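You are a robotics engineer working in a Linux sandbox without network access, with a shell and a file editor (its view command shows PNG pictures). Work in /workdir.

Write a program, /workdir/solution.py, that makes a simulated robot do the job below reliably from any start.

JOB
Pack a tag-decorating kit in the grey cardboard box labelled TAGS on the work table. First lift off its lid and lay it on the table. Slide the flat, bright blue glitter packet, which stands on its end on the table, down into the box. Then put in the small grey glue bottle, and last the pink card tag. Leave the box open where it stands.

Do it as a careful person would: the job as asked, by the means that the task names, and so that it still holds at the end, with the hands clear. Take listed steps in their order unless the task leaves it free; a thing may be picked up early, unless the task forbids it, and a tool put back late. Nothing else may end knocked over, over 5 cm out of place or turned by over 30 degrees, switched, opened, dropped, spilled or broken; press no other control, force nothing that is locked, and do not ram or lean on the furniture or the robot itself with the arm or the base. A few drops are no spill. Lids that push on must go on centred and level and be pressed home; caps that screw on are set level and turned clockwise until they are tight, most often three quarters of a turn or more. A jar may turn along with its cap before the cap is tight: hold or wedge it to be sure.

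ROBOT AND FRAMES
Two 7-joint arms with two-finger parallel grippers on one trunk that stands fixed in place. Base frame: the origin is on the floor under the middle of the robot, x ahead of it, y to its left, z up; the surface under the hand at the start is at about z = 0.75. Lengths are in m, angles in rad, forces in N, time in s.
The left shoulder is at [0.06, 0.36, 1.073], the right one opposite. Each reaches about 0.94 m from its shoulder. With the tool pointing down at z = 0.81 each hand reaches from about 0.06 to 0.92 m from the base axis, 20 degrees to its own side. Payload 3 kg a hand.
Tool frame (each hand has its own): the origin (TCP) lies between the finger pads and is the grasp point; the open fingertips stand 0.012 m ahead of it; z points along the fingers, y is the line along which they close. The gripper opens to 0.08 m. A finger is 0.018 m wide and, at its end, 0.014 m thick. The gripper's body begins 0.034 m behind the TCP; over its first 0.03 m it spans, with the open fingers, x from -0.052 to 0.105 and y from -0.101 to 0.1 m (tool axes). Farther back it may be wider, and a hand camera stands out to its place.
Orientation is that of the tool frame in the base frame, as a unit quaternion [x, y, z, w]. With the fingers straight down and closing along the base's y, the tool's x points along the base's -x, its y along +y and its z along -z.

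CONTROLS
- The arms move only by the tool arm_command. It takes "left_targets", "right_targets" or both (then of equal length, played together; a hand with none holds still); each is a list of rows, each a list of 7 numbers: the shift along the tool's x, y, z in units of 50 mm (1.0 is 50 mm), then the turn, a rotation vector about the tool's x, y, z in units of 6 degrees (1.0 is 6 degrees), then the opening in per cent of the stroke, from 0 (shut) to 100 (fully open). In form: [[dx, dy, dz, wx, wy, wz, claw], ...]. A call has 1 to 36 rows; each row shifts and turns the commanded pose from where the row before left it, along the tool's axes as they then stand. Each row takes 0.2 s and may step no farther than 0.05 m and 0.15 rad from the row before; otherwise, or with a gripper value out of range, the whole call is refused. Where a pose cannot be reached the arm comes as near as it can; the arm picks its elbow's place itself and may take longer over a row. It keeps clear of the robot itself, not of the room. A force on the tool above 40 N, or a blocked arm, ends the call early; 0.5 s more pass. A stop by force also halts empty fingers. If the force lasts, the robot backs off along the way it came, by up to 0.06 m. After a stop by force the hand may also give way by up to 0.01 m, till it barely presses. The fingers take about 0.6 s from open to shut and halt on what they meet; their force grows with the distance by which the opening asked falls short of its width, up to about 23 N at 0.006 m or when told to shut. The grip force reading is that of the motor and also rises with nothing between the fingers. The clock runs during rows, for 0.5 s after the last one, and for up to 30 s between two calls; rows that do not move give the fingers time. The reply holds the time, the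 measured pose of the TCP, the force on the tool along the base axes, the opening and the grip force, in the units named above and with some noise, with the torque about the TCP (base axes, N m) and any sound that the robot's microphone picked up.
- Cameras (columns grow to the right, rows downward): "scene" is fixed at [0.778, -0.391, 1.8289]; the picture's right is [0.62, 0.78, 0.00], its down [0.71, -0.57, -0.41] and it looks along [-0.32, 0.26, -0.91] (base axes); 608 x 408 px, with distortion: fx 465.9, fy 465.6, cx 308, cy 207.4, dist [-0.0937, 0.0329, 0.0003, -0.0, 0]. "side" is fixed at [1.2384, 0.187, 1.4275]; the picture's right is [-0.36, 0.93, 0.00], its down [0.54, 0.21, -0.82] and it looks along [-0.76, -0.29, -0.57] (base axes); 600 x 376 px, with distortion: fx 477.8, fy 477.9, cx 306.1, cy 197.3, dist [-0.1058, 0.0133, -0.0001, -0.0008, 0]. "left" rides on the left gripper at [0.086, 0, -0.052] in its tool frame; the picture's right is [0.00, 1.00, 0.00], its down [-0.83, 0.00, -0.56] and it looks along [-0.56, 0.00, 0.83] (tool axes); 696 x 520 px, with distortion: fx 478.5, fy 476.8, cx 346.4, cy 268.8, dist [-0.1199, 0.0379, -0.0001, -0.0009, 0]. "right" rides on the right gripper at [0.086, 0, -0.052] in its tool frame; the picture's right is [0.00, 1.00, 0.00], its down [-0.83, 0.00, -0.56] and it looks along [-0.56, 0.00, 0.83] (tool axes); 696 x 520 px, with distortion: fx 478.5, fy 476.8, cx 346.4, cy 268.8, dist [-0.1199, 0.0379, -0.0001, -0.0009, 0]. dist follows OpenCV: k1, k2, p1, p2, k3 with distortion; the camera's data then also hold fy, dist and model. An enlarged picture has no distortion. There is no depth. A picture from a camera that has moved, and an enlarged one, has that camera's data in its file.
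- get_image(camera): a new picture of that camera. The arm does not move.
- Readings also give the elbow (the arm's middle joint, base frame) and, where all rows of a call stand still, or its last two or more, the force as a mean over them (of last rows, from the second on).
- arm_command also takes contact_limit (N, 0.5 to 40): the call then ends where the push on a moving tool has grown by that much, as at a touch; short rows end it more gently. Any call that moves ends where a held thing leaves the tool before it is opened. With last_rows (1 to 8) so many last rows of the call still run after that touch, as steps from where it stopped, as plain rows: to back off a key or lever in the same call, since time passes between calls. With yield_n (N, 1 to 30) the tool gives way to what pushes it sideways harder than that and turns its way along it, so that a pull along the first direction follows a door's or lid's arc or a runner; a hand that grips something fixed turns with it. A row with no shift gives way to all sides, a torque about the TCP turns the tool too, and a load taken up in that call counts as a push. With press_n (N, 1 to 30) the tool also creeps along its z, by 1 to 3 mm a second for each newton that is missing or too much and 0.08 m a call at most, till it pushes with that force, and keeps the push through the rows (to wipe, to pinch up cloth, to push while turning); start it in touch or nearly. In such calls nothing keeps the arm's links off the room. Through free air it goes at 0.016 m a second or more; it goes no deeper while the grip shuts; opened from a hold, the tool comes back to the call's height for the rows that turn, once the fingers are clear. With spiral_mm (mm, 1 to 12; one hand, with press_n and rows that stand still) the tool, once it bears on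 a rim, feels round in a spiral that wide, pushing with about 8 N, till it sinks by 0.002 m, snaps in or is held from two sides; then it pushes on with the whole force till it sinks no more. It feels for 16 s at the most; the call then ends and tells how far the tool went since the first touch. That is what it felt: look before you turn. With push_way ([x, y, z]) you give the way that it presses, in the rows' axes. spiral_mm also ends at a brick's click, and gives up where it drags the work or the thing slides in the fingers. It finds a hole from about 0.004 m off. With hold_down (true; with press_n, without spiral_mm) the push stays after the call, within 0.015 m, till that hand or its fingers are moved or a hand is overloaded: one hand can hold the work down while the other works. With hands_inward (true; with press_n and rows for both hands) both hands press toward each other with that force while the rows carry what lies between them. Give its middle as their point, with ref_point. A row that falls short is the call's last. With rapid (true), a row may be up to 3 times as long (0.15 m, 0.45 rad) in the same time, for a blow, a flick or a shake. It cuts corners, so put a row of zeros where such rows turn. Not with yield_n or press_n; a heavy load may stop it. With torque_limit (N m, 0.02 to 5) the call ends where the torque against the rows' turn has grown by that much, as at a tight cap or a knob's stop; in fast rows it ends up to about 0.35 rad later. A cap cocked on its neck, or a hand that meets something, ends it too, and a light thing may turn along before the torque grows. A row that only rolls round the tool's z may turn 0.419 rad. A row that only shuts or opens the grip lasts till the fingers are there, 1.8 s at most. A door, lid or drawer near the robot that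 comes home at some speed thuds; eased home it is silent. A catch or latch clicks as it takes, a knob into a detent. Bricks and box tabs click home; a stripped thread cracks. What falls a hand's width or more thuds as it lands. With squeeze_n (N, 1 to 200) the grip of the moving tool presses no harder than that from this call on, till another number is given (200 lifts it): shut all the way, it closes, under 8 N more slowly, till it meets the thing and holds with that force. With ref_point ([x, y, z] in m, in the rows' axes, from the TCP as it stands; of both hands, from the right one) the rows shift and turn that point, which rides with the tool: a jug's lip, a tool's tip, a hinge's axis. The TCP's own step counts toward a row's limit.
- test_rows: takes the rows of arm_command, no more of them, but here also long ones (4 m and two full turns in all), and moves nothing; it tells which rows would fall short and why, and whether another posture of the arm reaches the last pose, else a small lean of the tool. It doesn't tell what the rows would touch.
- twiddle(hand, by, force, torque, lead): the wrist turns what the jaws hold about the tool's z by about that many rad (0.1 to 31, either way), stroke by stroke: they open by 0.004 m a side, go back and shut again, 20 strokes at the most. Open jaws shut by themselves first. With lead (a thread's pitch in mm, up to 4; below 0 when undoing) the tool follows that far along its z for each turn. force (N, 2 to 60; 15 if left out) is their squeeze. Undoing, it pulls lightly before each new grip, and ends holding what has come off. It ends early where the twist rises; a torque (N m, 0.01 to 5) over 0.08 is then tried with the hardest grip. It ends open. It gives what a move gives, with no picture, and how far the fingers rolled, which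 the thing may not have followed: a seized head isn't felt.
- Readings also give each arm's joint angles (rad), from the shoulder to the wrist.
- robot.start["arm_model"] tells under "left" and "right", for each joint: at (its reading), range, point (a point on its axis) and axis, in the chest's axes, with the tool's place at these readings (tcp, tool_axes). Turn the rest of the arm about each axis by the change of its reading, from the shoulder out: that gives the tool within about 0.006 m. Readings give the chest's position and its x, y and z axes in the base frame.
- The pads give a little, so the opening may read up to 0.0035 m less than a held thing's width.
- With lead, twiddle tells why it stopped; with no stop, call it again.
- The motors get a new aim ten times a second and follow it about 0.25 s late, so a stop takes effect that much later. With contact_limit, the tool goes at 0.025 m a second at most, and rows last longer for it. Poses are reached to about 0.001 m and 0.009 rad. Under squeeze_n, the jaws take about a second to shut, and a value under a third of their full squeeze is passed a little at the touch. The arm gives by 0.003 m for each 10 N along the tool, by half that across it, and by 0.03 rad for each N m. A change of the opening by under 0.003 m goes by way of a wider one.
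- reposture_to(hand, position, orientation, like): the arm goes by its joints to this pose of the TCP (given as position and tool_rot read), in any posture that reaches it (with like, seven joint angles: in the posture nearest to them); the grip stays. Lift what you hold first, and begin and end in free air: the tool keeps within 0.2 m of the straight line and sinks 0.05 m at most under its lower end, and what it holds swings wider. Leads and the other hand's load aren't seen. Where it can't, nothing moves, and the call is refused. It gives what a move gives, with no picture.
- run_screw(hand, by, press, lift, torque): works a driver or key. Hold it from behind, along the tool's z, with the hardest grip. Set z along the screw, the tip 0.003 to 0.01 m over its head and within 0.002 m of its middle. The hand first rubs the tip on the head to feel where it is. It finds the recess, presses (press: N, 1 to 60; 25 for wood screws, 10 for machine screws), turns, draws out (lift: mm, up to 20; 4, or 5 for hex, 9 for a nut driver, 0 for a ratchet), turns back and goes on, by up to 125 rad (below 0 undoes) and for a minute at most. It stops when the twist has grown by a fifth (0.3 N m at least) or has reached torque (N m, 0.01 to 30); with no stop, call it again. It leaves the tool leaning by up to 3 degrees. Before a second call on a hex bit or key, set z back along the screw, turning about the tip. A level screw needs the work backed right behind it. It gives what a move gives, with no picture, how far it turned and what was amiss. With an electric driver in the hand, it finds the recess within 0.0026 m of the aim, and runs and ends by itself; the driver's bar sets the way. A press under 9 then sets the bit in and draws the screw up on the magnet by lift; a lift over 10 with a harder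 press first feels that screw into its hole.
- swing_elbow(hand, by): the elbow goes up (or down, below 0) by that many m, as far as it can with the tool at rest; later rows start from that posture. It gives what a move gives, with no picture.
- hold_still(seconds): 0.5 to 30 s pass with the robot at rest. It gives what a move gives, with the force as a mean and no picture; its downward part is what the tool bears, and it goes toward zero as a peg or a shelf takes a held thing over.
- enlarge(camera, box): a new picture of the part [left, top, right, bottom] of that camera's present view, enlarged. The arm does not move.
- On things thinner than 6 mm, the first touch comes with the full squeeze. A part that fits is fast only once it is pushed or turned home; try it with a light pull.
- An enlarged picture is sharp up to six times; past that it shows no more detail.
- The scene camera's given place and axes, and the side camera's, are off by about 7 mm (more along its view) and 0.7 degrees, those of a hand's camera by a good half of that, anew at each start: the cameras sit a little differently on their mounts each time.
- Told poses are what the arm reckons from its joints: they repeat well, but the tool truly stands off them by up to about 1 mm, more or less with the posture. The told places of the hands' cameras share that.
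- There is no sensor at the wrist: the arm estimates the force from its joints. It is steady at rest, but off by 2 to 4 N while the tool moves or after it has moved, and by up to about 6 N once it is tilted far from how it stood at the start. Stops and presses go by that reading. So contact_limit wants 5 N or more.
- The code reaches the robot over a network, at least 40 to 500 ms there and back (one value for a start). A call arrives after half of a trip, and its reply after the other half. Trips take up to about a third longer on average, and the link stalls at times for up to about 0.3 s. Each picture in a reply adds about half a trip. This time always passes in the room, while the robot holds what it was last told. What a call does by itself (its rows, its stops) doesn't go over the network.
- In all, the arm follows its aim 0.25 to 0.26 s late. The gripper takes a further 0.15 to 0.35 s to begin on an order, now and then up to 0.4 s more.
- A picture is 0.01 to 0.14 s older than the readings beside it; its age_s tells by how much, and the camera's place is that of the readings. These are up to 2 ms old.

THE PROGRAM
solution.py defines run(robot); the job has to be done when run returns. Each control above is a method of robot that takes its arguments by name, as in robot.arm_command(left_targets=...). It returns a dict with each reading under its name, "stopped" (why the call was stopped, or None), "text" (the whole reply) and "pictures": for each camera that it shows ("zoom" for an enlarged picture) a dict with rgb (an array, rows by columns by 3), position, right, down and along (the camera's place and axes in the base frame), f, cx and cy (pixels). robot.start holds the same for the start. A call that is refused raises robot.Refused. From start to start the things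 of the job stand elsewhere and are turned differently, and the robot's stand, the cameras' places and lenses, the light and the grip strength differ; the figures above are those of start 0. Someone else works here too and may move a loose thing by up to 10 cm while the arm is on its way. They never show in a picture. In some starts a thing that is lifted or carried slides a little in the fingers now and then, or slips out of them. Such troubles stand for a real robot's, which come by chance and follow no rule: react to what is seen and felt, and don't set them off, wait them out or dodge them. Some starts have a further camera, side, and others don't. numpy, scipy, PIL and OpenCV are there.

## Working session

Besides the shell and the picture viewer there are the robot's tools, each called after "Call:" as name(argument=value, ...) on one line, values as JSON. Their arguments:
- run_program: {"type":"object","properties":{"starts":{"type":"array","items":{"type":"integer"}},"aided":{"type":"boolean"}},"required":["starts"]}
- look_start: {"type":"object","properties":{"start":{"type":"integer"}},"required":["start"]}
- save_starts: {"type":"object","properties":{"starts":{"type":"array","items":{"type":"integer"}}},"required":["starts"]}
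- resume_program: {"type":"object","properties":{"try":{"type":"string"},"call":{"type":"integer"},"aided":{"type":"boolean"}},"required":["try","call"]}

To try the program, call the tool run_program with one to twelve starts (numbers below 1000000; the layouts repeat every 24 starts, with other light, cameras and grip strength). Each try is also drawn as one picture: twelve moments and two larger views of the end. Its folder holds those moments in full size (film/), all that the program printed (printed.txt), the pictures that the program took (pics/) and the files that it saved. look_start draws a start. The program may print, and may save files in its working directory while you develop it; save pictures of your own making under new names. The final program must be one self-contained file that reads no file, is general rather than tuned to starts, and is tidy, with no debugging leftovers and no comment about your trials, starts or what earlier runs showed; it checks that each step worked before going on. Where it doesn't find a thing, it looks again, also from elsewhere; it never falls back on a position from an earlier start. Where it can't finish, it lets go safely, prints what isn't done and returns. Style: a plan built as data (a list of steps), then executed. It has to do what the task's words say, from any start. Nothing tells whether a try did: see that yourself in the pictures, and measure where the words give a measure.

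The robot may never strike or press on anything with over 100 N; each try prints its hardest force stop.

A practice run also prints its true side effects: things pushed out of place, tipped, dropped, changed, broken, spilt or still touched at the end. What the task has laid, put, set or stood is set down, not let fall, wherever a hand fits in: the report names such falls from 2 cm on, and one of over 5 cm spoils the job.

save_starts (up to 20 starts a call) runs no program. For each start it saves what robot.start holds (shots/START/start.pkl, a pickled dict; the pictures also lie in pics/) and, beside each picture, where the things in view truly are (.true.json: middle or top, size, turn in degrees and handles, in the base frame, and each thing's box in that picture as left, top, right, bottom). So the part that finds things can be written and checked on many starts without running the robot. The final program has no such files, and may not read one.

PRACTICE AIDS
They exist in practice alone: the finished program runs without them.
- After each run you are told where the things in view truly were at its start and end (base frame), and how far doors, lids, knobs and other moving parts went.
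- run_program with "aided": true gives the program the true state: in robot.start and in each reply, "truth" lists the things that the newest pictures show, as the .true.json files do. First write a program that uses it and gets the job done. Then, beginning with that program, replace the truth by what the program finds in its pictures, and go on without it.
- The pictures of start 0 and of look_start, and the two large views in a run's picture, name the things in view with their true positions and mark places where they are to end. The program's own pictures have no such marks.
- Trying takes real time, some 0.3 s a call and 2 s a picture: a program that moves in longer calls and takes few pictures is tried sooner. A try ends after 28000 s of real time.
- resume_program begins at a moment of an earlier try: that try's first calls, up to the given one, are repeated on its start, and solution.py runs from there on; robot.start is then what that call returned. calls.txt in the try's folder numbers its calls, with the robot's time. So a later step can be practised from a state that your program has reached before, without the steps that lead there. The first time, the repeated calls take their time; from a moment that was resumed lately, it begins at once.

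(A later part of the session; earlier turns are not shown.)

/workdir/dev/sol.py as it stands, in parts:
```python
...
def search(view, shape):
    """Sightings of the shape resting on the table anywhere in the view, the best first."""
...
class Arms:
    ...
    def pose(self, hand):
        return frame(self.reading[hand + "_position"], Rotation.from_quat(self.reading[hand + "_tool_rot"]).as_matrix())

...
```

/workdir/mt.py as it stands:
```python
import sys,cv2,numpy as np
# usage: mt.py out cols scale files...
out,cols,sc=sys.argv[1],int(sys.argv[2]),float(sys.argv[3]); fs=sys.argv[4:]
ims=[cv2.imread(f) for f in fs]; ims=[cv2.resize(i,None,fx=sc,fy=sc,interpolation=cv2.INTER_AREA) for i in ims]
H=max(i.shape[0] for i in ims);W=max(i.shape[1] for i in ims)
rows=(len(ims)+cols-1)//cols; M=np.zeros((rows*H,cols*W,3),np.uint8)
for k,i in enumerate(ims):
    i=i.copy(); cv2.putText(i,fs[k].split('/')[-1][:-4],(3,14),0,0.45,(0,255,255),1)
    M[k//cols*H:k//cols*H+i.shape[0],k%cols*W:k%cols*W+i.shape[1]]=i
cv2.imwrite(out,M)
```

Call:
run_program(starts=[58,60,66,69,70,78,87,76], aided=true)

```text
start 58: the program ran to its end; ended at 178 s after 90 calls; force stops 0; side effects: none; picture: runs/020_start58/film.png
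truly, at the start (base frame, m): grey tag box lid middle [0.478, -0.109, 0.882], turned -126.0 degrees; work table top [0.78, -0.05, 0.75], turned -90.0 degrees; blue glitter pack middle [0.594, -0.376, 0.806], turned 179.0 degrees; small glue bottle middle [0.596, 0.107, 0.792], turned -103.0 degrees; pink card tag middle [0.458, 0.14, 0.75], turned -29.0 degrees; wooden paste brush middle [0.7, 0.16, 0.758], turned -88.0 degrees
truly, at the end (base frame, m): grey tag box lid middle [0.561, 0.34, 0.761], turned -106.0 degrees; work table top [0.78, -0.05, 0.75], turned -90.0 degrees; blue glitter pack middle [0.593, -0.057, 0.786], turned -125.0 degrees; grey box top [0.478, -0.109, 0.754], turned -126.0 degrees; small glue bottle middle [0.596, 0.107, 0.792], turned -103.0 degrees; pink card tag middle [0.458, 0.14, 0.75], turned -29.0 degrees; blue glued book block middle [0.503, 0.61, 0.786], turned 3.0 degrees; punch lever middle [0.736, -0.65, 0.844], turned to -0.0 degrees (shut 0.0, open 13.0); rust glued book block middle [0.5, 0.61, 0.762], turned 0.0 degrees; rubber stamp middle [0.655, 0.545, 0.789], turned -90.0 degrees; teal painted board middle [0.5, -0.71, 0.751], turned -86.0 degrees; index card middle [0.635, 0.65, 0.75], turned -90.0 degrees
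truly, parts that move: punch lever turns from 0 (shut) to 13 (open) degrees: -0 at the start, -0 to -0 on the way, -0 at the end; wide green page turns from 156 (shut) to 15 (open) degrees: 15 at the start, 15 to 15 on the way, 15 at the end; journal front cover turns from 90 (shut) to 0 (open) degrees: 88.7 at the start, 88.7 to 88.7 on the way, 88.7 at the end; cream journal page turns from 89 (shut) to 5 (open) degrees: 88.9 at the start, 88.9 to 88.9 on the way, 88.9 at the end; lilac journal page turns from 89 (shut) to 7 (open) degrees: 89.2 at the start, 89.2 to 89.2 on the way, 89.2 at the end; peach journal page turns from 90 (shut) to 9 (open) degrees: 89.4 at the start, 89.4 to 89.4 on the way, 89.4 at the end; rust orange flap turns from 0 (shut) to 180 (open) degrees: 0 at the start, 0 to 0 on the way, 0 at the end
2 done; Trouble: forced drop | Trouble: the glitter packet cannot be grasped where it is | Trouble: the glitter packet cannot be grasped where it is | Trouble: the glitter packet cannot be grasped where it is | Not done: slide the glitter packet into the box; put the glue bottle into the box; put the card tag into the b calls 90 sim 178.0 real 212

start 60: the program ran to its end; ended at 345 s after 155 calls; force stops 0; side effects: none; picture: runs/020_start60/film.png
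truly, at the start (base frame, m): grey tag box lid middle [0.578, -0.222, 0.882], turned 33.0 degrees; work table top [0.83, -0.1, 0.75], turned -90.0 degrees; blue glitter pack middle [0.553, -0.368, 0.806], turned -94.0 degrees; small glue bottle middle [0.457, 0.115, 0.792], turned -100.0 degrees; pink card tag middle [0.514, -0.084, 0.75], turned 171.0 degrees; grey tag box middle [0.578, -0.222, 0.82], turned 33.0 degrees; wooden paste brush middle [0.75, 0.11, 0.758], turned -88.0 degrees
truly, at the end (base frame, m): grey tag box lid middle [0.61, 0.16, 0.761], turned 15.0 degrees; work table top [0.83, -0.1, 0.75], turned -90.0 degrees; blue glitter pack middle [0.56, -0.233, 0.81], turned 123.0 degrees; grey box top [0.578, -0.222, 0.754], turned 33.0 degrees; small glue bottle middle [0.617, -0.1, 0.764], turned -101.0 degrees; pink card tag middle [0.514, -0.084, 0.75], turned 171.0 degrees; blue glued book block middle [0.553, 0.56, 0.786], turned 3.0 degrees; rust glued book block middle [0.55, 0.56, 0.762], turned 0.0 degrees; punch lever middle [0.786, -0.7, 0.844], turned to -0.0 degrees (shut 0.0, open 13.0)
truly, parts that move: punch lever turns from 0 (shut) to 13 (open) degrees: -0 at the start, -0 to -0 on the way, -0 at the end; punch pin slides from 0 (shut) to 9 (open) mm: 0 at the start, 0 to 0 on the way, 0 at the end; rust orange flap turns from 0 (shut) to 180 (open) degrees: 0 at the start, 0 to 0 on the way, 0 at the end
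3 done; Trouble: forced drop | Trouble: forced drop | Trouble: the glue bottle cannot be grasped where it is | Trouble: the glue bottle cannot be grasped where it is | Trouble: the glue bottle cannot be grasped where it is | Not done: put the glue bottle into the box; put the card tag into the box calls 155 sim 344.8 real 378

start 66: the program ran to its end; ended at 163 s after 86 calls; force stops 0; side effects: none; picture: runs/020_start66/film.png
truly, at the start (base frame, m): grey tag box lid middle [0.568, -0.274, 0.882], turned -78.0 degrees; work table top [0.83, -0.05, 0.75], turned -90.0 degrees; blue glitter pack middle [0.661, -0.569, 0.806], turned 119.0 degrees; small glue bottle middle [0.605, 0.112, 0.792], turned 61.0 degrees; pink card tag middle [0.475, -0.011, 0.75], turned 90.0 degrees; grey tag box middle [0.568, -0.274, 0.82], turned -78.0 degrees
truly, at the end (base frame, m): grey tag box lid middle [0.511, 0.32, 0.761], turned -90.0 degrees; work table top [0.83, -0.05, 0.75], turned -90.0 degrees; blue glitter pack middle [0.619, -0.491, 0.786], turned -61.0 degrees; small glue bottle middle [0.605, 0.112, 0.792], turned 61.0 degrees; pink card tag middle [0.475, -0.011, 0.75], turned 90.0 degrees; blue glued book block middle [0.553, 0.61, 0.786], turned 3.0 degrees; rust glued book block middle [0.55, 0.61, 0.762], turned 0.0 degrees; teal painted board middle [0.55, -0.71, 0.751], turned -86.0 degrees; punch lever middle [0.786, -0.65, 0.844], turned to -0.0 degrees (shut 0.0, open 13.0); rubber stamp middle [0.705, 0.545, 0.789], turned -90.0 degrees
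truly, parts that move: punch lever turns from 0 (shut) to 13 (open) degrees: -0 at the start, -0 to -0 on the way, -0 at the end; punch pin slides from 0 (shut) to 9 (open) mm: 0 at the start, 0 to 0 on the way, 0 at the end
2 done; Trouble: forced drop | Trouble: the glitter packet cannot be grasped where it is | Trouble: the glitter packet cannot be grasped where it is | Trouble: the glitter packet cannot be grasped where it is | Not done: slide the glitter packet into the box; put the glue bottle into the box; put the card tag into the b calls 86 sim 163.0 real 199

start 69: the program ran to its end; ended at 439 s after 209 calls; force stops 1, the hardest at 41 N; side effects: grey tag box lid was let fall 3 cm into its place; picture: runs/020_start69/film.png
truly, at the start (base frame, m): grey tag box lid middle [0.559, -0.146, 0.882], turned 122.0 degrees; work table top [0.83, -0.1, 0.75], turned -90.0 degrees; blue glitter pack middle [0.583, -0.413, 0.806], turned 171.0 degrees; small glue bottle middle [0.566, 0.099, 0.792], turned -130.0 degrees; pink card tag middle [0.578, 0.212, 0.75], turned 92.0 degrees; grey tag box middle [0.559, -0.146, 0.82], turned 122.0 degrees; beige card tag middle [0.75, -0.54, 0.75], turned -90.0 degrees
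truly, at the end (base frame, m): grey tag box lid middle [0.554, 0.364, 0.761], turned 45.0 degrees; work table top [0.83, -0.1, 0.75], turned -90.0 degrees; blue glitter pack middle [0.549, -0.126, 0.81], turned -148.0 degrees; grey box top [0.559, -0.145, 0.754], turned 122.0 degrees; small glue bottle middle [0.617, 0.148, 0.764], turned -46.0 degrees; pink card tag middle [0.578, 0.212, 0.75], turned 92.0 degrees; blue glued book block middle [0.553, 0.56, 0.786], turned 3.0 degrees; rust glued book block middle [0.55, 0.56, 0.762], turned 0.0 degrees; punch lever middle [0.786, -0.7, 0.844], turned to -0.0 degrees (shut 0.0, open 13.0)
truly, parts that move: punch lever turns from 0 (shut) to 13 (open) degrees: -0 at the start, -0 to -0 on the way, -0 at the end; punch pin slides from 0 (shut) to 9 (open) mm: 0 at the start, 0 to 0 on the way, 0 at the end; journal front cover turns from 90 (shut) to 0 (open) degrees: 88.7 at the start, 88.7 to 88.7 on the way, 88.7 at the end; peach journal page turns from 90 (shut) to 9 (open) degrees: 89.4 at the start, 89.4 to 89.4 on the way, 89.4 at the end; journal back cover turns from 90 (shut) to 180 (open) degrees: 89.7 at the start, 89.7 to 89.7 on the way, 89.7 at the end; cream journal page turns from 89 (shut) to 5 (open) degrees: 88.9 at the start, 88.9 to 88.9 on the way, 88.9 at the end; lilac journal page turns from 89 (shut) to 7 (open) degrees: 89.2 at the start, 89.2 to 89.2 on the way, 89.2 at the end
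3 done; Trouble: stopped in row 8 (left hand): the force on the tool passed its limit at 41 N (the readings are from a | Trouble: forced drop | Trouble: stopped in row 7 (right hand): the held thing left the tool; the commanded pose is now the measured o | Trouble: stopped in row 35 (right hand): the held thing left the tool; the commanded pose is now the measured  | Trouble: stopped in row 8 (right hand): the held thing left the tool; the commanded pose is now the measured o | Trouble: the glue bottle cannot be grasped where it is | Trouble: the glue bottle cannot be grasped where it is | Trouble: the glue bottle cannot be grasped where it is | Not done: put the glue bottle into the box; put the card tag into the box calls 209 sim 438.6 real 449

start 70: the program ran to its end; ended at 434 s after 167 calls; force stops 0; side effects: blue pack on the floor; picture: runs/020_start70/film.png
truly, at the start (base frame, m): grey tag box lid middle [0.615, -0.231, 0.882], turned 51.0 degrees; work table top [0.88, -0.05, 0.75], turned -90.0 degrees; blue glitter pack middle [0.495, -0.51, 0.806], turned 160.0 degrees; small glue bottle middle [0.668, -0.074, 0.792], turned 35.0 degrees; pink card tag middle [0.614, 0.425, 0.75], turned -80.0 degrees; grey tag box middle [0.615, -0.231, 0.82], turned 51.0 degrees; wooden paste brush middle [0.8, 0.16, 0.758], turned -88.0 degrees; red flat brush middle [0.814, -0.06, 0.758], turned -86.0 degrees; beige card tag middle [0.8, -0.49, 0.75], turned -90.0 degrees
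truly, at the end (base frame, m): grey tag box lid middle [0.6, 0.12, 0.761], turned 45.0 degrees; work table top [0.88, -0.05, 0.75], turned -90.0 degrees; blue glitter pack middle [-0.16, -0.314, 0.036], turned 105.0 degrees; grey box top [0.616, -0.232, 0.754], turned 50.0 degrees; small glue bottle middle [0.668, -0.074, 0.792], turned 35.0 degrees; pink card tag middle [0.614, 0.425, 0.75], turned -80.0 degrees; blue glued book block middle [0.604, 0.611, 0.786], turned 3.0 degrees; rust glued book block middle [0.6, 0.61, 0.762], turned 0.0 degrees; teal painted board middle [0.6, -0.71, 0.751], turned -86.0 degrees
truly, parts that move: journal front cover turns from 90 (shut) to 0 (open) degrees: 88.7 at the start, 88.7 to 88.7 on the way, 88.7 at the end; lilac journal page turns from 89 (shut) to 7 (open) degrees: 89.2 at the start, 89.2 to 89.2 on the way, 89.2 at the end; peach journal page turns from 90 (shut) to 9 (open) degrees: 89.4 at the start, 89.4 to 89.4 on the way, 89.4 at the end; journal back cover turns from 90 (shut) to 180 (open) degrees: 89.7 at the start, 89.7 to 89.7 on the way, 89.7 at the end; punch lever turns from 0 (shut) to 13 (open) degrees: -0 at the start, -0 to -0 on the way, -0 at the end; rust orange flap turns from 0 (shut) to 180 (open) degrees: 0 at the start, 0 to 0 on the way, 0 at the end; pink and orange flap turns from 0 (shut) to 180 (open) degrees: 0 at the start, 0 to 0 on the way, 0 at the end; green fold-out flap turns from 0 (shut) to 180 (open) degrees: 0 at the start, 0 to 0 on the way, 0 at the end
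2 done; Trouble: forced drop | Trouble: stopped in row 5 (left hand): the force on the tool changed by as much as was asked; the commanded po | Trouble: the glitter packet keeps moving | Trouble: the glitter packet keeps moving | Not done: slide the glitter packet into the box; put the glue bottle into the box; put the card tag into the b calls 167 sim 434.2 real 416

start 78: the program ran to its end; ended at 1410 s after 437 calls; force stops 0; side effects: none; picture: runs/020_start78/film.png
truly, at the start (base frame, m): grey tag box lid middle [0.501, -0.105, 0.882], turned -105.0 degrees; work table top [0.83, -0.1, 0.75], turned -90.0 degrees; blue glitter pack middle [0.467, -0.246, 0.806], turned 46.0 degrees; small glue bottle middle [0.519, 0.216, 0.792], turned 29.0 degrees; pink card tag middle [0.563, 0.022, 0.75], turned 105.0 degrees; grey tag box middle [0.501, -0.105, 0.82], turned -105.0 degrees; wooden paste brush middle [0.75, 0.11, 0.758], turned -88.0 degrees
truly, at the end (base frame, m): grey tag box lid middle [0.65, 0.22, 0.761], turned -90.0 degrees; work table top [0.83, -0.1, 0.75], turned -90.0 degrees; blue glitter pack middle [0.488, -0.118, 0.79], turned -103.0 degrees; small glue bottle middle [0.484, 0.152, 0.764], turned 63.0 degrees; pink card tag middle [0.646, -0.168, 0.75], turned 92.0 degrees; blue glued book block middle [0.553, 0.56, 0.786], turned 3.0 degrees; rust glued book block middle [0.55, 0.56, 0.762], turned 0.0 degrees; punch lever middle [0.786, -0.7, 0.844], turned to -0.0 degrees (shut 0.0, open 13.0)
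truly, parts that move: punch lever turns from 0 (shut) to 13 (open) degrees: -0 at the start, -0 to -0 on the way, -0 at the end; journal front cover turns from 90 (shut) to 0 (open) degrees: 88.7 at the start, 88.7 to 88.7 on the way, 88.7 at the end; cream journal page turns from 89 (shut) to 5 (open) degrees: 88.9 at the start, 88.9 to 88.9 on the way, 88.9 at the end; left table drawer slides from 0 (shut) to 320 (open) mm: 0 at the start, 0 to 0 on the way, 0 at the end; rust orange flap turns from 0 (shut) to 180 (open) degrees: 0 at the start, 0 to 0 on the way, 0 at the end; pink and orange flap turns from 0 (shut) to 180 (open) degrees: 0 at the start, 0 to 0 on the way, 0 at the end; red orange flap turns from 0 (shut) to 180 (open) degrees: 0 at the start, 0 to 0 on the way, 0 at the end
4 done; Trouble: forced drop | Trouble: forced drop | Trouble: the card tag catches on the way in | Trouble: stopped in row 4 (right hand): the arm was blocked (hand on something outside); the commanded pose is | Trouble: the tag does not get to the table's edge | Trouble: the tag does not get to the table's edge | Trouble: the tag does not get to the table's edge | Not done: put the card tag into the box calls 437 sim 1410.3 real 1105

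start 87: the program ran to its end; ended at 616 s after 249 calls; force stops 0; side effects: none; picture: runs/020_start87/film.png
truly, at the start (base frame, m): grey tag box lid middle [0.535, -0.339, 0.882], turned 97.0 degrees; work table top [0.78, -0.1, 0.75], turned -90.0 degrees; blue glitter pack middle [0.414, -0.459, 0.806], turned -159.0 degrees; small glue bottle middle [0.521, -0.036, 0.792], turned 110.0 degrees; pink card tag middle [0.42, 0.249, 0.75], turned -180.0 degrees; grey tag box middle [0.535, -0.339, 0.82], turned 97.0 degrees
truly, at the end (base frame, m): grey tag box lid middle [0.559, 0.259, 0.761], turned 89.0 degrees; work table top [0.78, -0.1, 0.75], turned -90.0 degrees; blue glitter pack middle [0.535, -0.322, 0.81], turned 6.0 degrees; small glue bottle middle [0.559, -0.374, 0.796], turned 90.0 degrees; pink card tag middle [0.545, -0.379, 0.803], turned -83.0 degrees; blue glued book block middle [0.503, 0.56, 0.786], turned 3.0 degrees; rust glued book block middle [0.5, 0.56, 0.762], turned 0.0 degrees; punch lever middle [0.736, -0.7, 0.844], turned to -0.0 degrees (shut 0.0, open 13.0); rubber stamp middle [0.655, 0.495, 0.789], turned -90.0 degrees; index card middle [0.635, 0.6, 0.75], turned -90.0 degrees; grey tag box middle [0.536, -0.342, 0.82], turned 96.0 degrees; teal painted board middle [0.5, -0.76, 0.751], turned -86.0 degrees
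truly, parts that move: punch lever turns from 0 (shut) to 13 (open) degrees: -0 at the start, -0 to -0 on the way, -0 at the end; journal front cover turns from 90 (shut) to 0 (open) degrees: 88.7 at the start, 88.7 to 88.7 on the way, 88.7 at the end; cream journal page turns from 89 (shut) to 5 (open) degrees: 88.9 at the start, 88.9 to 88.9 on the way, 88.9 at the end; lilac journal page turns from 89 (shut) to 7 (open) degrees: 89.2 at the start, 89.2 to 89.2 on the way, 89.2 at the end; right table drawer slides from 0 (shut) to 320 (open) mm: 0 at the start, 0 to 0 on the way, 0 at the end; left table drawer slides from 0 (shut) to 320 (open) mm: 0 at the start, 0 to 0 on the way, 0 at the end
5 done; Trouble: stopped in row 7 (right hand): the held thing left the tool; the commanded pose is now the measured o | Trouble: stopped in row 5 (right hand): the held thing left the tool; the commanded pose is now the measured o | Trouble: stopped in row 1 (right hand): the held thing left the tool; the commanded pose is now the measured o calls 249 sim 616.2 real 581

start 76: the program ran to its end; ended at 310 s after 154 calls; force stops 0; side effects: none; picture: runs/020_start76/film.png
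truly, at the start (base frame, m): grey tag box lid middle [0.57, -0.245, 0.882], turned -133.0 degrees; work table top [0.83, -0.05, 0.75], turned -90.0 degrees; blue glitter pack middle [0.45, -0.265, 0.806], turned 91.0 degrees; small glue bottle middle [0.516, -0.055, 0.792], turned -157.0 degrees; pink card tag middle [0.625, 0.166, 0.75], turned -28.0 degrees; grey tag box middle [0.57, -0.245, 0.82], turned -133.0 degrees
truly, at the end (base frame, m): grey tag box lid middle [0.535, 0.318, 0.761], turned -180.0 degrees; work table top [0.83, -0.05, 0.75], turned -90.0 degrees; blue glitter pack middle [0.585, -0.23, 0.81], turned 137.0 degrees; small glue bottle middle [0.49, -0.099, 0.764], turned 152.0 degrees; pink card tag middle [0.625, 0.166, 0.75], turned -28.0 degrees; blue glued book block middle [0.553, 0.61, 0.786], turned 3.0 degrees; rust glued book block middle [0.55, 0.61, 0.762], turned 0.0 degrees; teal painted board middle [0.55, -0.71, 0.751], turned -86.0 degrees; punch lever middle [0.786, -0.65, 0.844], turned to -0.0 degrees (shut 0.0, open 13.0); rubber stamp middle [0.705, 0.545, 0.789], turned -90.0 degrees
truly, parts that move: punch lever turns from 0 (shut) to 13 (open) degrees: -0 at the start, -0 to -0 on the way, -0 at the end; punch pin slides from 0 (shut) to 9 (open) mm: 0 at the start, 0 to 0 on the way, 0 at the end
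3 done; Trouble: forced drop | Trouble: forced drop | Trouble: the glue bottle cannot be grasped where it is | Trouble: the glue bottle cannot be grasped where it is | Trouble: the glue bottle cannot be grasped where it is | Not done: put the glue bottle into the box; put the card tag into the box calls 154 sim 310.2 real 352
```

```bash
cd /workdir && sed -n '/> straddle_lid/,/> fetch/p' runs/020_start69/log.txt | cut -c1-230 | head -60
```

```text
[  70.8 c31] > straddle_lid
[  76.7 c32]   l [ 499.9  599.9 1169.5] [-0.1  0.  -0.1] err [-0.1 -0.1 -0.5] 0.2 F [-0.9 -2.4 -0.5] op 0.08   
[  76.7 c33] > lid_place
[  76.7 c34] < lid_place [551. 360. 761.  45.  80.  18.  18.] cpu 1.3
[  83.0 c35]   l [ 479.6  -17.5 1030.4] [-57.7 -18.    0. ] err [ 0.6 -0.6 -0.2] 0.1 F [-1.8  0.5  0.2] op 0.044   
[  83.0 c35]   r [ 641.1 -274.8 1030.9] [122.1 -18.1   0.1] err [ 0.1 -0.   0.3] 0.2 F [-0.2 -1.1 -0.6] op 0.044   
[  84.5 c36]   l [501.4 -50.8 941. ] [-57.7 -18.    0. ] err [ 1.1 -0.1  0.4] 0.1 F [-0.3 -1.6  0.9] op 0.044   
[  84.5 c36]   r [ 619.9 -240.9  941. ] [122.  -18.1   0.1] err [0.2 0.  0.4] 0.2 F [0.  0.4 0.2] op 0.044   
[  84.5 c38] follow shut box True m0.97 s0.83 [ 559.6 -146.4  820. ] x122.6 up1 moved 0.7 TRUE [ 559. -146.  882.] 122.0 tilt 0
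[  88.1 c39]   l [499.8 -51.6 890. ] [-57.3 -18.    0.1] err [ 0.6  0.2 -0.6] 0.1 F [ 0.2 -1.1  1.6] op 0.044 {'contact_limit': 12}  
[  88.1 c39]   r [ 620.3 -241.1  890.6] [122.5 -18.    0.1] err [ 0.2 -0.1 -0. ] 0.1 F [ 0.  -0.4  0.4] op 0.044 {'contact_limit': 12}  
[  88.1 c41] follow shut box True m1.00 s0.50 [ 559.8 -146.6  820. ] x122.8 up1 moved 0.2 TRUE [ 559. -146.  882.] 122.0 tilt 0
[  88.1 c41] < straddle_lid (array([ 560., -147.,  882.,  123.,   80.,   18.,   18.]), array([551., 360., 761.,  45.,  80.,  18.,  18.])) cpu 1.7
[  88.1 c41] > clamp_lid
[  90.1 c42]   l [506.1 -61.8 891.3] [-57.3 -18.    0.1] err [0.6 0.5 0.7] 0.2 F [ 0.9 -0.2 -0.8] op 0.044   
[  90.1 c42]   r [ 615.  -231.5  890.5] [122.5 -18.    0.1] err [ 0.9 -0.6 -0.1] 0.3 F [ 0.6 -0.3  0.9] op 0.044   
[  91.6 c43]   l [507.6 -65.8 890.4] [-57.3 -18.    0.1] err [-0.1 -0.1 -0.2] 0.2 F [ 1.6 -1.3 -0.2] op 0.044   
[  91.6 c43]   r [ 612.1 -227.2  890.2] [123.  -18.1   0.1] err [ 0.2  0.3 -0.4] 0.3 F [-0.4 -1.1  0.3] op 0.044   
[  93.3 c44]   l [510.8 -69.3 889.9] [-57.3 -17.8   0.1] err [-0.6  2.2 -0.7] 0.3 F [-6.   5.7  0.2] op 0.044   
[  93.3 c44]   r [ 610.4 -224.8  891.8] [122.7 -17.9   0.1] err [ 2.3 -3.1  1.2] 0.2 F [ 4.5 -6.1  0.3] op 0.0441   
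[  93.3 c44] < clamp_lid 0.003 cpu 0.0
[  95.6 c45]   l [510.5 -69.  919.6] [-57.3 -17.8   0.1] err [-0.9  2.5 -1. ] 0.3 F [-4.2  5.3  0. ] op 0.044   
[  95.6 c45]   r [ 609.9 -224.4  921.6] [122.6 -17.5  -0. ] err [ 1.8 -2.7  1. ] 0.5 F [ 5.  -7.  -0.9] op 0.0441   
[ 104.7 c47]   l [615.6 425.6 980.7] [-135.2  -17.8   -0. ] err [1.5 2.5 2.1] 0.3 F [3.3 5.1 0.8] op 0.0441   
[ 104.7 c47]   r [487.2 295.5 976.3] [ 44.8 -17.4   0.3] err [-0.7 -1.4 -2.3] 0.7 F [-4.  -6.2 -0.8] op 0.0441   
[ 104.7 c49] follow glue bottle True m0.99 s0.53 [567.4 100.9 792.5] x8.0 up1 moved 2.2 TRUE [566.  99. 792.] -130.0 tilt 0
[ 104.7 c49] follow card tag True m1.00 s0.75 [579.2 212.5 750.4] x-88.6 up-0 moved 0.6 TRUE [578. 212. 750.] 92.0 tilt 0
[ 108.5 c50]   l [617.3 425.2 802.3] [-134.9  -15.5   -0.7] err [3.2 2.1 7.7] 2.6 F [-3.2  0.5 11.2] op 0.044   
[ 108.5 c50]   r [489.  296.5 793.4] [ 44.8 -17.8   0.4] err [ 1.1 -0.4 -1.2] 0.5 F [-0.4 -1.  -0.1] op 0.044   
[ 110.8 c51]   l [624.1 427.2 791.3] [-134.7   -8.7   -2.1] err [10.   4.1 21.7] 9.6 F [-0.4 -1.5  0.4] op 0.044  stopped in row 8 (left hand): the force on the tool passed i [0.15, -0.11, 0.13]
[ 110.8 c51]   r [490.4 297.1 769.1] [ 44.8 -17.8   0.4] err [ 2.5  0.2 -0.5] 0.5 F [ 1.2 -0.4 -1.2] op 0.044  stopped in row 8 (left hand): the force on the tool passed i [-0.02, -0.03, 0.19]
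[ 110.8 c51] TROUBLE stopped in row 8 (left hand): the force on the tool passed its limit at 41 N (the readings are from after the stop); the commanded pose is now the measured one
[ 114.1 c52]   l [ 627.9  430.8 1029.2] [-134.9  -10.2   -1.9] err [ 3.8  3.6 -0.8] 1.5 F [-1.1 -1.7  0.2] op 0.044   
[ 117.8 c53]   r [ 489.6  296.9 1029.9] [ 44.8 -17.8   0.4] err [-0.8 -0.2 -0.1] 0.0 F [ 0.7 -1.3 -0.8] op 0.044   
[ 124.1 c54]   r [ 499.8 -600.7 1169.4] [ 0.   0.3 -0. ] err [-0.2 -0.7 -0.6] 0.3 F [-0.5 -0.2 -0.9] op 0.08   
[ 130.2 c55]   l [544.8 359.9 956.6] [-0.4 21.   0.8] err [-1.4 -0.1  1.9] 1.2 F [-2.5 -0.9  0.7] op 0.08   
[ 130.2 c56] follow lid True m1.00 s1.00 [554.8 364.2 761. ] x44.9 up1 moved 5.7 TRUE [554. 364. 761.] 45.0 tilt 0
[ 133.7 c57]   l [ 502.7  601.9 1168.2] [-0.2  0.9  0.7] err [ 2.7  1.9 -1.8] 1.2 F [-2.2 -0.4  0.8] op 0.08   
[ 136.4 c58]   r [ 579.3 -412.9  998.7] [-5.8 19.9  0.1] err [ 0.6 -0.3 -0.5] 0.1 F [-1.3  0.6  0.2] op 0.08   
[ 136.4 c59] follow glitter packet True m1.00 s1.00 [ 583.4 -413.   805.5] x171.4 up1 moved 0.1 TRUE [ 583. -413.  806.] 171.0 tilt 0
[ 136.4 c59] > fetch
```

```bash
cd /workdir && cat > lg.sh <<'E'
#!/bin/bash
# lg.sh run from-pattern n : log without plain moves
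sed -n "/$2/,\$p" runs/$1/log.txt | grep -v "^\[.*\]   [lr] \[.*op [0-9.]* *\({[^}]*}\)\? *$" | grep -v "follow box True\|^\[.*\] [<>] \|! Trouble" | sed 's/; the commanded pose.*//; s/TRUE \(.*\) TRUE.*/T \1/' | cut -c1-170 | head -${3:-40}
E
chmod +x lg.sh; ./lg.sh 020_start70 FORCED 40; echo; ./lg.sh 020_start69 FORCED 50
```

```text
[ 148.4 c68] FORCED DROP glitter packet 0.6
[ 148.4 c68] TROUBLE forced drop
[ 152.0 c70] inside glitter packet False 0 T [-160. -314.   36.] 105.0 tilt 90
[ 156.1 c72] inside glitter packet False 0 T [-160. -314.   36.] 105.0 tilt 90
[ 162.3 c74] inside glitter packet False 0 T [-160. -314.   36.] 105.0 tilt 90
[ 193.2 c92] follow glitter packet True m0.73 s1.00 [646.8 612.3 770. ] x2.9 up0 moved 1.8 TRUE [-160. -314.   36.] 105.0 tilt 90
[ 205.8 c96] follow glitter packet False m0.12 s0.82 [646.8 612.3 770. ] x2.9 up0 moved 0.0 TRUE [-160. -314.   36.] 105.0 tilt 90
[ 212.7 c98] follow glitter packet True m0.72 s1.00 [646.6 612.4 770. ] x2.9 up0 moved 0.2 TRUE [-160. -314.   36.] 105.0 tilt 90
[ 225.4 c102] follow glitter packet False m0.36 s0.81 [646.6 612.4 770. ] x2.9 up0 moved 0.0 TRUE [-160. -314.   36.] 105.0 tilt 90
[ 232.4 c104] follow glitter packet True m0.71 s1.00 [646.8 612.5 770. ] x2.9 up0 moved 0.2 TRUE [-160. -314.   36.] 105.0 tilt 90
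[ 244.8 c108] follow glitter packet False m0.28 s0.81 [646.8 612.5 770. ] x2.9 up0 moved 0.0 TRUE [-160. -314.   36.] 105.0 tilt 90
[ 251.6 c110] follow glitter packet True m0.74 s1.00 [646.6 612.6 770. ] x2.9 up0 moved 0.3 TRUE [-160. -314.   36.] 105.0 tilt 90
[ 264.4 c113]   l [650.  547.1 802.6] [-86.9  45.2   0. ] err [ 0.1 -0.9  2.9] 0.2 F [-0.5  0.9  5.2] op 0.08 {'contact_limit': 12} stopped in row 5 (left hand): the forc
[ 264.4 c113] TROUBLE stopped in row 5 (left hand): the force on the tool changed by as much as was asked
[ 272.8 c116] follow glitter packet True m0.74 s1.00 [646.6 612.6 770. ] x2.9 up0 moved 0.0 TRUE [-160. -314.   36.] 105.0 tilt 90
[ 285.2 c120] follow glitter packet False m0.62 s0.82 [646.6 612.6 770. ] x2.9 up0 moved 0.0 TRUE [-160. -314.   36.] 105.0 tilt 90
[ 292.0 c122] follow glitter packet True m0.71 s1.00 [646.8 612.6 770. ] x2.9 up0 moved 0.3 TRUE [-160. -314.   36.] 105.0 tilt 90
[ 304.5 c126] follow glitter packet False m0.39 s0.81 [646.8 612.6 770. ] x2.9 up0 moved 0.0 TRUE [-160. -314.   36.] 105.0 tilt 90
[ 311.3 c128] follow glitter packet True m0.74 s1.00 [646.8 612.9 770. ] x2.9 up0 moved 0.3 TRUE [-160. -314.   36.] 105.0 tilt 90
[ 323.8 c132] follow glitter packet False m0.58 s0.82 [646.8 612.9 770. ] x2.9 up0 moved 0.0 TRUE [-160. -314.   36.] 105.0 tilt 90
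[ 330.6 c134] follow glitter packet True m0.73 s1.00 [647.  612.8 770. ] x2.9 up0 moved 0.2 TRUE [-160. -314.   36.] 105.0 tilt 90
[ 343.1 c138] follow glitter packet False m0.39 s0.81 [647.  612.8 770. ] x2.9 up0 moved 0.0 TRUE [-160. -314.   36.] 105.0 tilt 90
[ 350.0 c140] follow glitter packet True m0.73 s1.00 [647. 613. 770.] x2.9 up0 moved 0.2 TRUE [-160. -314.   36.] 105.0 tilt 90
[ 350.0 c140] TROUBLE the glitter packet keeps moving
[ 352.1 c142] follow glitter packet True m0.71 s1.00 [646.7 612.8 770. ] x3.0 up0 moved 0.3 TRUE [-160. -314.   36.] 105.0 tilt 90
[ 364.9 c146] follow glitter packet False m0.38 s0.82 [646.7 612.8 770. ] x3.0 up0 moved 0.0 TRUE [-160. -314.   36.] 105.0 tilt 90
[ 371.8 c148] follow glitter packet True m0.73 s1.00 [647.  613.2 770. ] x2.9 up0 moved 0.5 TRUE [-160. -314.   36.] 105.0 tilt 90
[ 384.4 c152] follow glitter packet False m0.17 s0.82 [647.  613.2 770. ] x2.9 up0 moved 0.0 TRUE [-160. -314.   36.] 105.0 tilt 90
[ 391.4 c154] follow glitter packet True m0.74 s1.00 [646.9 613.3 770. ] x3.0 up0 moved 0.2 TRUE [-160. -314.   36.] 105.0 tilt 90
[ 403.9 c158] follow glitter packet False m0.40 s0.81 [646.9 613.3 770. ] x3.0 up0 moved 0.0 TRUE [-160. -314.   36.] 105.0 tilt 90
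[ 410.9 c160] follow glitter packet True m0.72 s1.00 [646.9 613.2 770. ] x2.9 up0 moved 0.1 TRUE [-160. -314.   36.] 105.0 tilt 90
[ 423.6 c164] follow glitter packet False m0.52 s0.82 [646.9 613.2 770. ] x2.9 up0 moved 0.0 TRUE [-160. -314.   36.] 105.0 tilt 90
[ 430.5 c166] follow glitter packet True m0.74 s1.00 [647.2 613.3 770. ] x2.9 up0 moved 0.2 TRUE [-160. -314.   36.] 105.0 tilt 90
[ 430.5 c166] TROUBLE the glitter packet keeps moving

[ 155.2 c71] FORCED DROP glitter packet 0.0
[ 155.2 c71] TROUBLE forced drop
[ 158.9 c73] inside glitter packet False 8 T [ 734. -426.  772.] 114.0 tilt 88
[ 162.8 c75] inside glitter packet False 0 T [ 734. -426.  772.] 114.0 tilt 88
[ 168.5 c77] inside glitter packet False 1 T [ 734. -426.  772.] 114.0 tilt 88
[ 184.4 c86] follow glitter packet True m0.81 s1.00 [ 733.9 -426.1  770. ] x113.6 up0 moved 3.9 TRUE [ 734. -426.  772.] 114.0 tilt 88
[ 194.1 c90] follow glitter packet True m0.71 s1.00 [ 735.  -424.6  770. ] x115.3 up-0 moved 1.8 TRUE [ 734. -426.  772.] 114.0 tilt 88
[ 206.0 c97]   r [ 703.5 -441.2  960.3] [ 25.4 -20.4   0.1] err [52.5 -1.2 40.3] 95.4 F [0.5 0.3 0.5] op 0.0  stopped in row 7 (right hand): the held thing left the tool;
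[ 206.0 c97] TROUBLE stopped in row 7 (right hand): the held thing left the tool
[ 209.3 c99] inside glitter packet False 0 T [ 720. -431.  772.] 115.0 tilt 88
[ 213.1 c101] inside glitter packet False 0 T [ 720. -431.  772.] 115.0 tilt 88
[ 218.8 c103] inside glitter packet False 12 T [ 720. -431.  772.] 115.0 tilt 88
[ 234.1 c112] follow glitter packet True m0.81 s1.00 [ 720.4 -431.1  770. ] x115.0 up0 moved 2.8 TRUE [ 720. -431.  772.] 115.0 tilt 88
[ 243.8 c116] follow glitter packet True m0.74 s1.00 [ 720.7 -429.8  770. ] x116.7 up-0 moved 1.3 TRUE [ 720. -431.  772.] 115.0 tilt 88
[ 253.8 c124]    SOUND  [[1.0, 0.0, 0.0], [0.0, 1.0, 0.0], [0.0, 0.0, 1.0]] heard: thud, thud stops so far: 1, the hardest at 41 N stopped in row 35 (right hand): the hel
[ 262.4 c124]   r [ 651.4 -441.   920.1] [60.3 70.   0. ] err [ 0.4 -1.   0.1] 0.3 F [-2.9  3.2  2.1] op 0.0  stopped in row 35 (right hand): the held thing left the tool
[ 262.4 c124] TROUBLE stopped in row 35 (right hand): the held thing left the tool
[ 266.1 c126] inside glitter packet False 11 T [ 688. -333.  771.] 157.0 tilt 90
[ 269.8 c128] inside glitter packet False 0 T [ 688. -333.  771.] 157.0 tilt 90
[ 275.6 c130] inside glitter packet False 21 T [ 688. -333.  771.] 157.0 tilt 90
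[ 290.7 c139] follow glitter packet True m0.96 s1.00 [ 689.3 -332.8  770. ] x-23.3 up-0 moved 1.9 TRUE [ 688. -333.  771.] 157.0 tilt 90
[ 301.2 c143] follow glitter packet True m0.76 s1.00 [ 689.3 -331.6  770. ] x-22.3 up-0 moved 1.3 TRUE [ 688. -333.  771.] 157.0 tilt 90
[ 318.8 c151] load glitter packet True m0.84 s0.31 in hand [-34.4   0.   12.5] lean [70. -0.] world [ 650.8 -399.8  843.9] TRUE [ 652. -398.  848.] 152.0 tilt 1
[ 321.8 c153]   r [ 656.3 -397.4  863.4] [57.1 68.9  3. ] err [ 3.6  2.  25.3] 1.4 F [-2.6  3.5  1.6] op 0.0713 {'contact_limit': 5} stopped in row 1 (right hand): the ar
[ 330.7 c157] follow glitter packet True m1.00 s1.00 [ 660.7 -389.   805.5] x-39.9 up1 moved 14.7 TRUE [ 660. -389.  806.] 140.0 tilt 0
[ 336.4 c161] follow glitter packet True m1.00 s1.00 [ 660.5 -388.5  805.5] x-39.9 up1 moved 0.5 TRUE [ 660. -389.  806.] 140.0 tilt 0
[ 351.1 c169] load glitter packet True m0.96 s0.50 in hand [-0.   0.  46.8] lean [0. 0.] world [ 548.6 -127.6  963.4] TRUE [ 549. -127.  961.] -148.0 tilt 0
[ 359.8 c171]   r [ 549.3 -127.5  859.3] [32.4 -0.1  0.1] err [0.9 0.4 5.9] 0.1 F [-0.5  0.2  1.3] op 0.0398 {'contact_limit': 6} stopped in row 9 (right hand): the force
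[ 368.1 c176] inside glitter packet True 11112 T [ 549. -126.  810.] -148.0 tilt 0
[ 376.7 c179] follow glue bottle True m0.98 s1.00 [566.1  99.2 792.5] x8.1 up1 moved 2.2 TRUE [566.  99. 792.] -130.0 tilt 0
[ 390.1 c184] follow glue bottle True m0.97 s1.00 [566.   99.  792.5] x8.5 up1 moved 0.2 TRUE [566.  99. 792.] -130.0 tilt 0
[ 399.8 c189]   r [ 565.4   88.4 1030.8] [23.3 -0.2 -0.1] err [  2.2 158.2   0.8] 5.5 F [ 0.1 -0.6  0. ] op 0.0  stopped in row 8 (right hand): the held thing left the to
[ 399.8 c189] TROUBLE stopped in row 8 (right hand): the held thing left the tool
[ 402.9 c191] inside glue bottle False 0 T [617. 148. 764.] -46.0 tilt 90
[ 406.7 c193] inside glue bottle False 0 T [617. 148. 764.] -46.0 tilt 90
[ 412.5 c195] inside glue bottle False 0 T [617. 148. 764.] -46.0 tilt 90
[ 431.1 c204] follow glue bottle True m0.85 s1.00 [618.  148.3 764. ] x133.0 up-0 moved 2.2 TRUE [617. 148. 764.] -46.0 tilt 90
[ 431.1 c204] TROUBLE the glue bottle cannot be grasped where it is
[ 432.6 c206] follow glue bottle True m0.85 s1.00 [617.7 148.3 764. ] x132.9 up-0 moved 0.3 TRUE [617. 148. 764.] -46.0 tilt 90
[ 432.6 c206] TROUBLE the glue bottle cannot be grasped where it is
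[ 434.1 c208] follow glue bottle True m0.83 s1.00 [617.7 148.3 764. ] x132.9 up-0 moved 0.1 TRUE [617. 148. 764.] -46.0 tilt 90
[ 434.1 c208] TROUBLE the glue bottle cannot be grasped where it is
```

```bash
cd /workdir && grep -h "load g" runs/0{16,19,20}_*/log.txt | python3 -c "
import sys,re,numpy as np
for k in ('glitter','glue'):
    pass
o={'glitter':[], 'glue':[]}
for l in sys.stdin:
    m=re.search(r'load (\w+) \w+ (\w+) m(\S+) s(\S+) in hand \[(.*?)\] lean \[(.*?)\] world \[(.*?)\] TRUE \[(.*?)\] \S+ tilt (\S+)',l)
    if m:
        h,w,t=(np.array(m[i].split(),float) for i in (5,7,8)); o[m[1]].append((round(h[2]+w[2]-t[2],1),int(m[9])))
for k in o: print(k,[(float(a),b) for a,b in sorted(o[k])])
"; grep -h "left the tool" runs/020_start87/log.txt | grep "\]   [lr]" | cut -c1-170; sed -n 56,66p runs/019_start51/calls.txt | cut -c1-150; ls runs/020_start69/*.jpg
```

```text
glitter [(8.4, 1), (15.5, 1), (23.9, 0), (24.1, 0), (24.6, 179), (48.0, 1), (48.1, 0), (48.3, 0), (48.4, 0), (48.5, 0), (48.5, 0), (48.7, 0), (48.7, 1), (48.8, 180), (49.0, 0), (49.1, 0), (49.1, 0), (49.1, 0), (49.1, 0), (49.2, 0), (49.3, 1), (49.4, 0), (49.5, 0), (49.5, 1), (49.7, 0), (49.8, 0), (49.8, 0), (49.8, 0), (49.8, 0), (53.7, 0), (53.8, 3), (54.0, 2), (54.3, 3), (54.4, 0), (54.6, 2), (54.8, 0), (55.0, 0), (60.8, 0), (61.6, 0)]
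glue [(43.5, 0), (43.7, 1), (44.0, 1), (44.2, 0), (44.2, 0), (44.2, 1), (44.2, 1), (44.3, 0), (44.3, 1), (44.5, 0), (44.5, 0), (44.5, 1), (44.5, 2), (44.7, 0), (44.7, 0), (44.7, 1), (44.7, 1), (45.1, 0), (45.1, 1), (45.2, 0), (45.4, 1), (45.7, 0), (46.6, 0), (47.3, 0)]
[ 164.1 c67]   r [ 412.  -460.2 1030.4] [21.7 -0.1 -0.3] err [-0.5  0.   0.4] 0.2 F [ 0.8 -0.3 -0.7] op 0.0  stopped in row 7 (right hand): the held thing left the tool; 
[ 276.4 c112]   r [ 476.  -148.8  890. ] [90.3  0.1  0.1] err [-0.3 -0.  -0.1] 0.2 F [ 0.6  0.2 -1.4] op 0.0  stopped in row 5 (right hand): the held thing left the tool;
[ 376.5 c159]   r [518.8 -38.3 867.2] [32.4 -0.  -0. ] err [ -0.2  -0.1 -81.3] 0.1 F [1.8 2.7 0.4] op 0.0  stopped in row 1 (right hand): the held thing left the tool; [-
[ 559.9 c230]   r [332.6 104.2 757.6] [86.2  0.1 56.3] err [ 0.5  0.8 -0.7] 0.3 F [3.2 3.1 1.5] op 0.0052  stopped in row 3 (right hand): the held thing left the tool; [-
[ 563.7 c232]   r [334.4 103.1 788.9] [86.2 -0.  56.4] err [ 0.3 -0.2 -9.4] 0.4 F [6.3 1.4 2.1] op 0.0005  stopped in row 5 (right hand): the held thing left the tool; [-
56 117.9 s arm_command
57 118.0 s test_rows
58 121.6 s arm_command
59 123.1 s arm_command
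60 123.2 s get_image
61 125.8 s arm_command
62 127.7 s arm_command
63 130.0 s arm_command
64 132.2 s arm_command
65 135.2 s arm_command
66 135.3 s get_image
runs/020_start69/dbg_090_weak_packet.jpg
runs/020_start69/dbg_116_weak_packet.jpg
runs/020_start69/dbg_143_weak_packet.jpg
runs/020_start69/dbg_151_load_packet.jpg
runs/020_start69/dbg_169_load_packet.jpg
runs/020_start69/room.jpg
```

```bash
cd /workdir && grep "load gl" runs/0{16,19,20}_*/log.txt | grep -E "in hand \[[^]]* (5[6-9]|6[0-9])\.[0-9]\]" | cut -c1-200; python3 mt.py pics/a.png 2 0.8 runs/020_start69/dbg_090_weak_packet.jpg runs/020_start69/dbg_143_weak_packet.jpg runs/020_start69/dbg_151_load_packet.jpg $(ls runs/020_start69/pics/* | grep png | grep -E "/08[5-7]_" | head -1); ./lg.sh 020_start87 "left the tool" 30
```

```text
runs/016_start59/log.txt:[ 135.6 c69] load glitter packet True m0.75 s0.52 in hand [-15.9   0.8  61.4] lean [ 1.9 -0. ] world [ 514.8 -299.9  953.3] TRUE [ 516. -300.  961.] -48.0 tilt 0
runs/016_start59/log.txt:[ 137.5 c71] load glitter packet True m0.77 s0.55 in hand [-17.1   1.2  64.6] lean [ 2.3 -0.1] world [ 515.5 -299.2  958. ] TRUE [ 517. -300.  968.] -48.0 tilt 2
runs/016_start59/log.txt:[ 145.0 c77] load glitter packet True m0.79 s0.54 in hand [-16.3   1.1  63.5] lean [ 2.4 -0. ] world [ 516.2 -300.3  961.3] TRUE [ 518. -301.  971.] -48.0 tilt 3
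runs/016_start59/log.txt:[ 152.4 c83] load glitter packet True m0.75 s0.54 in hand [-16.2   1.2  61.9] lean [1.7 0. ] world [ 515.4 -299.8  962.4] TRUE [ 517. -300.  970.] -48.0 tilt 3
runs/016_start65/log.txt:[ 132.4 c64] load glitter packet True m0.69 s0.57 in hand [ 1.6  1.7 59.6] lean [-0.1 -0.2] world [ 627.4 -311.1  955. ] TRUE [ 629. -312.  953.] -173.0 tilt 0
runs/016_start65/log.txt:[ 134.3 c66] load glitter packet True m0.69 s0.58 in hand [ 1.4  1.4 60.8] lean [ 0.3 -0.1] world [ 627.1 -312.3  959. ] TRUE [ 628. -314.  959.] -172.0 tilt 0
runs/019_start59/log.txt:[ 136.8 c65] load glitter packet True m0.99 s0.53 in hand [-15.    0.   58.3] lean [-0.  0.] world [ 515.5 -299.1  957.1] TRUE [ 516. -300.  961.] -48.0 tilt 0
runs/019_start59/log.txt:[ 138.2 c67] load glitter packet True m0.93 s0.53 in hand [-15.    0.1  58.2] lean [-0.  0.] world [ 515.7 -299.2  960.6] TRUE [ 516. -300.  964.] -48.0 tilt 0
[ 164.1 c67]   r [ 412.  -460.2 1030.4] [21.7 -0.1 -0.3] err [-0.5  0.   0.4] 0.2 F [ 0.8 -0.3 -0.7] op 0.0  stopped in row 7 (right hand): the held thing left the tool; 
[ 164.1 c67] TROUBLE stopped in row 7 (right hand): the held thing left the tool
[ 167.6 c69] inside glitter packet False 0 T [ 369. -384.  770.] -133.0 tilt 90
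[ 171.8 c71] inside glitter packet False 0 T [ 369. -384.  770.] -133.0 tilt 90
[ 178.2 c73] inside glitter packet False 0 T [ 369. -384.  770.] -133.0 tilt 90
[ 195.7 c82] follow glitter packet True m1.00 s1.00 [ 366.8 -384.9  770. ] x47.6 up0 moved 3.8 TRUE [ 369. -384.  770.] -133.0 tilt 90
[ 212.8 c87] follow glitter packet True m0.76 s0.94 [ 367.3 -381.3  770. ] x48.1 up-0 moved 3.7 TRUE [ 369. -384.  770.] -133.0 tilt 90
[ 237.4 c96] load glitter packet True m0.85 s0.33 in hand [-31.2  -0.   11.4] lean [-70.   0.] world [ 476.8 -159.9  847.1] TRUE [ 477. -162.  843.] 90.0 tilt 1
[ 241.6 c98]   l [ 477.4 -159.5  843.5] [-179.8   70.    -0.3] err [0.3 0.4 8.3] 0.1 F [-0.4  1.4  1.6] op 0.0707 {'contact_limit': 5} stopped in row 1 (left hand): the f
[ 259.6 c104] follow glitter packet True m1.00 s1.00 [ 475.2 -164.1  805.5] x-90.0 up-1 moved 4.5 TRUE [ 477. -162.  806.] 89.0 tilt 0
[ 266.9 c108] follow glitter packet True m1.00 s1.00 [ 476.5 -163.6  805.5] x-90.1 up-1 moved 1.4 TRUE [ 477. -162.  806.] 89.0 tilt 0
[ 276.4 c112]   r [ 476.  -148.8  890. ] [90.3  0.1  0.1] err [-0.3 -0.  -0.1] 0.2 F [ 0.6  0.2 -1.4] op 0.0  stopped in row 5 (right hand): the held thing left the tool;
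[ 276.4 c112] TROUBLE stopped in row 5 (right hand): the held thing left the tool
[ 284.5 c115] inside glitter packet False 0 T [ 477. -158.  806.] 90.0 tilt 0
[ 288.8 c117] inside glitter packet False 0 T [ 477. -158.  806.] 90.0 tilt 0
[ 295.0 c119] inside glitter packet False 0 T [ 477. -158.  806.] 90.0 tilt 0
[ 312.0 c128] follow glitter packet True m1.00 s1.00 [ 475.  -159.5  805.5] x90.5 up1 moved 2.4 TRUE [ 477. -158.  806.] 90.0 tilt 0
[ 319.2 c132] follow glitter packet True m1.00 s1.00 [ 476.5 -159.1  805.5] x90.4 up1 moved 1.6 TRUE [ 477. -158.  806.] 90.0 tilt 0
[ 336.5 c140] load glitter packet True m1.00 s0.59 in hand [15.4 -1.1 54.7] lean [ 0.3 -0. ] world [ 529.  -321.3  960.3] TRUE [ 531. -320.  960.] 7.0 tilt 0
[ 348.6 c144]   r [ 547.5 -319.1  864.7] [ 6.7  0.3 -0. ] err [ 1.  -0.4  3.7] 0.2 F [ 1.1  1.6 -0.2] op 0.0394 {'contact_limit': 6} stopped in row 9 (right hand): the fo
[ 357.1 c149] inside glitter packet True 10514 T [ 534. -320.  810.] 6.0 tilt 0
[ 361.0 c151] follow glue bottle True m0.95 s1.00 [518.9 -38.1 792.5] x17.3 up1 moved 10.1 TRUE [521. -36. 792.] 110.0 tilt 0
[ 368.2 c155] follow glue bottle True m1.00 s1.00 [519.1 -38.2 792.5] x17.3 up1 moved 0.2 TRUE [521. -36. 792.] 110.0 tilt 0
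[ 376.5 c159]   r [518.8 -38.3 867.2] [32.4 -0.  -0. ] err [ -0.2  -0.1 -81.3] 0.1 F [1.8 2.7 0.4] op 0.0  stopped in row 1 (right hand): the held thing left the tool; [-
[ 376.5 c159] TROUBLE stopped in row 1 (right hand): the held thing left the tool
[ 383.2 c162] inside glue bottle False 0 T [520. -36. 792.] 114.0 tilt 0
[ 387.6 c164] inside glue bottle False 0 T [520. -36. 792.] 114.0 tilt 0
[ 393.8 c166] inside glue bottle False 0 T [520. -36. 792.] 114.0 tilt 0
[ 413.5 c175] follow glue bottle True m0.98 s1.00 [518.5 -38.4 792.5] x15.9 up1 moved 2.5 TRUE [520. -36. 792.] 114.0 tilt 0
[ 420.8 c179] follow glue bottle True m0.98 s1.00 [518.3 -38.8 792.5] x16.3 up1 moved 0.5 TRUE [520. -36. 792.] 114.0 tilt 0
```

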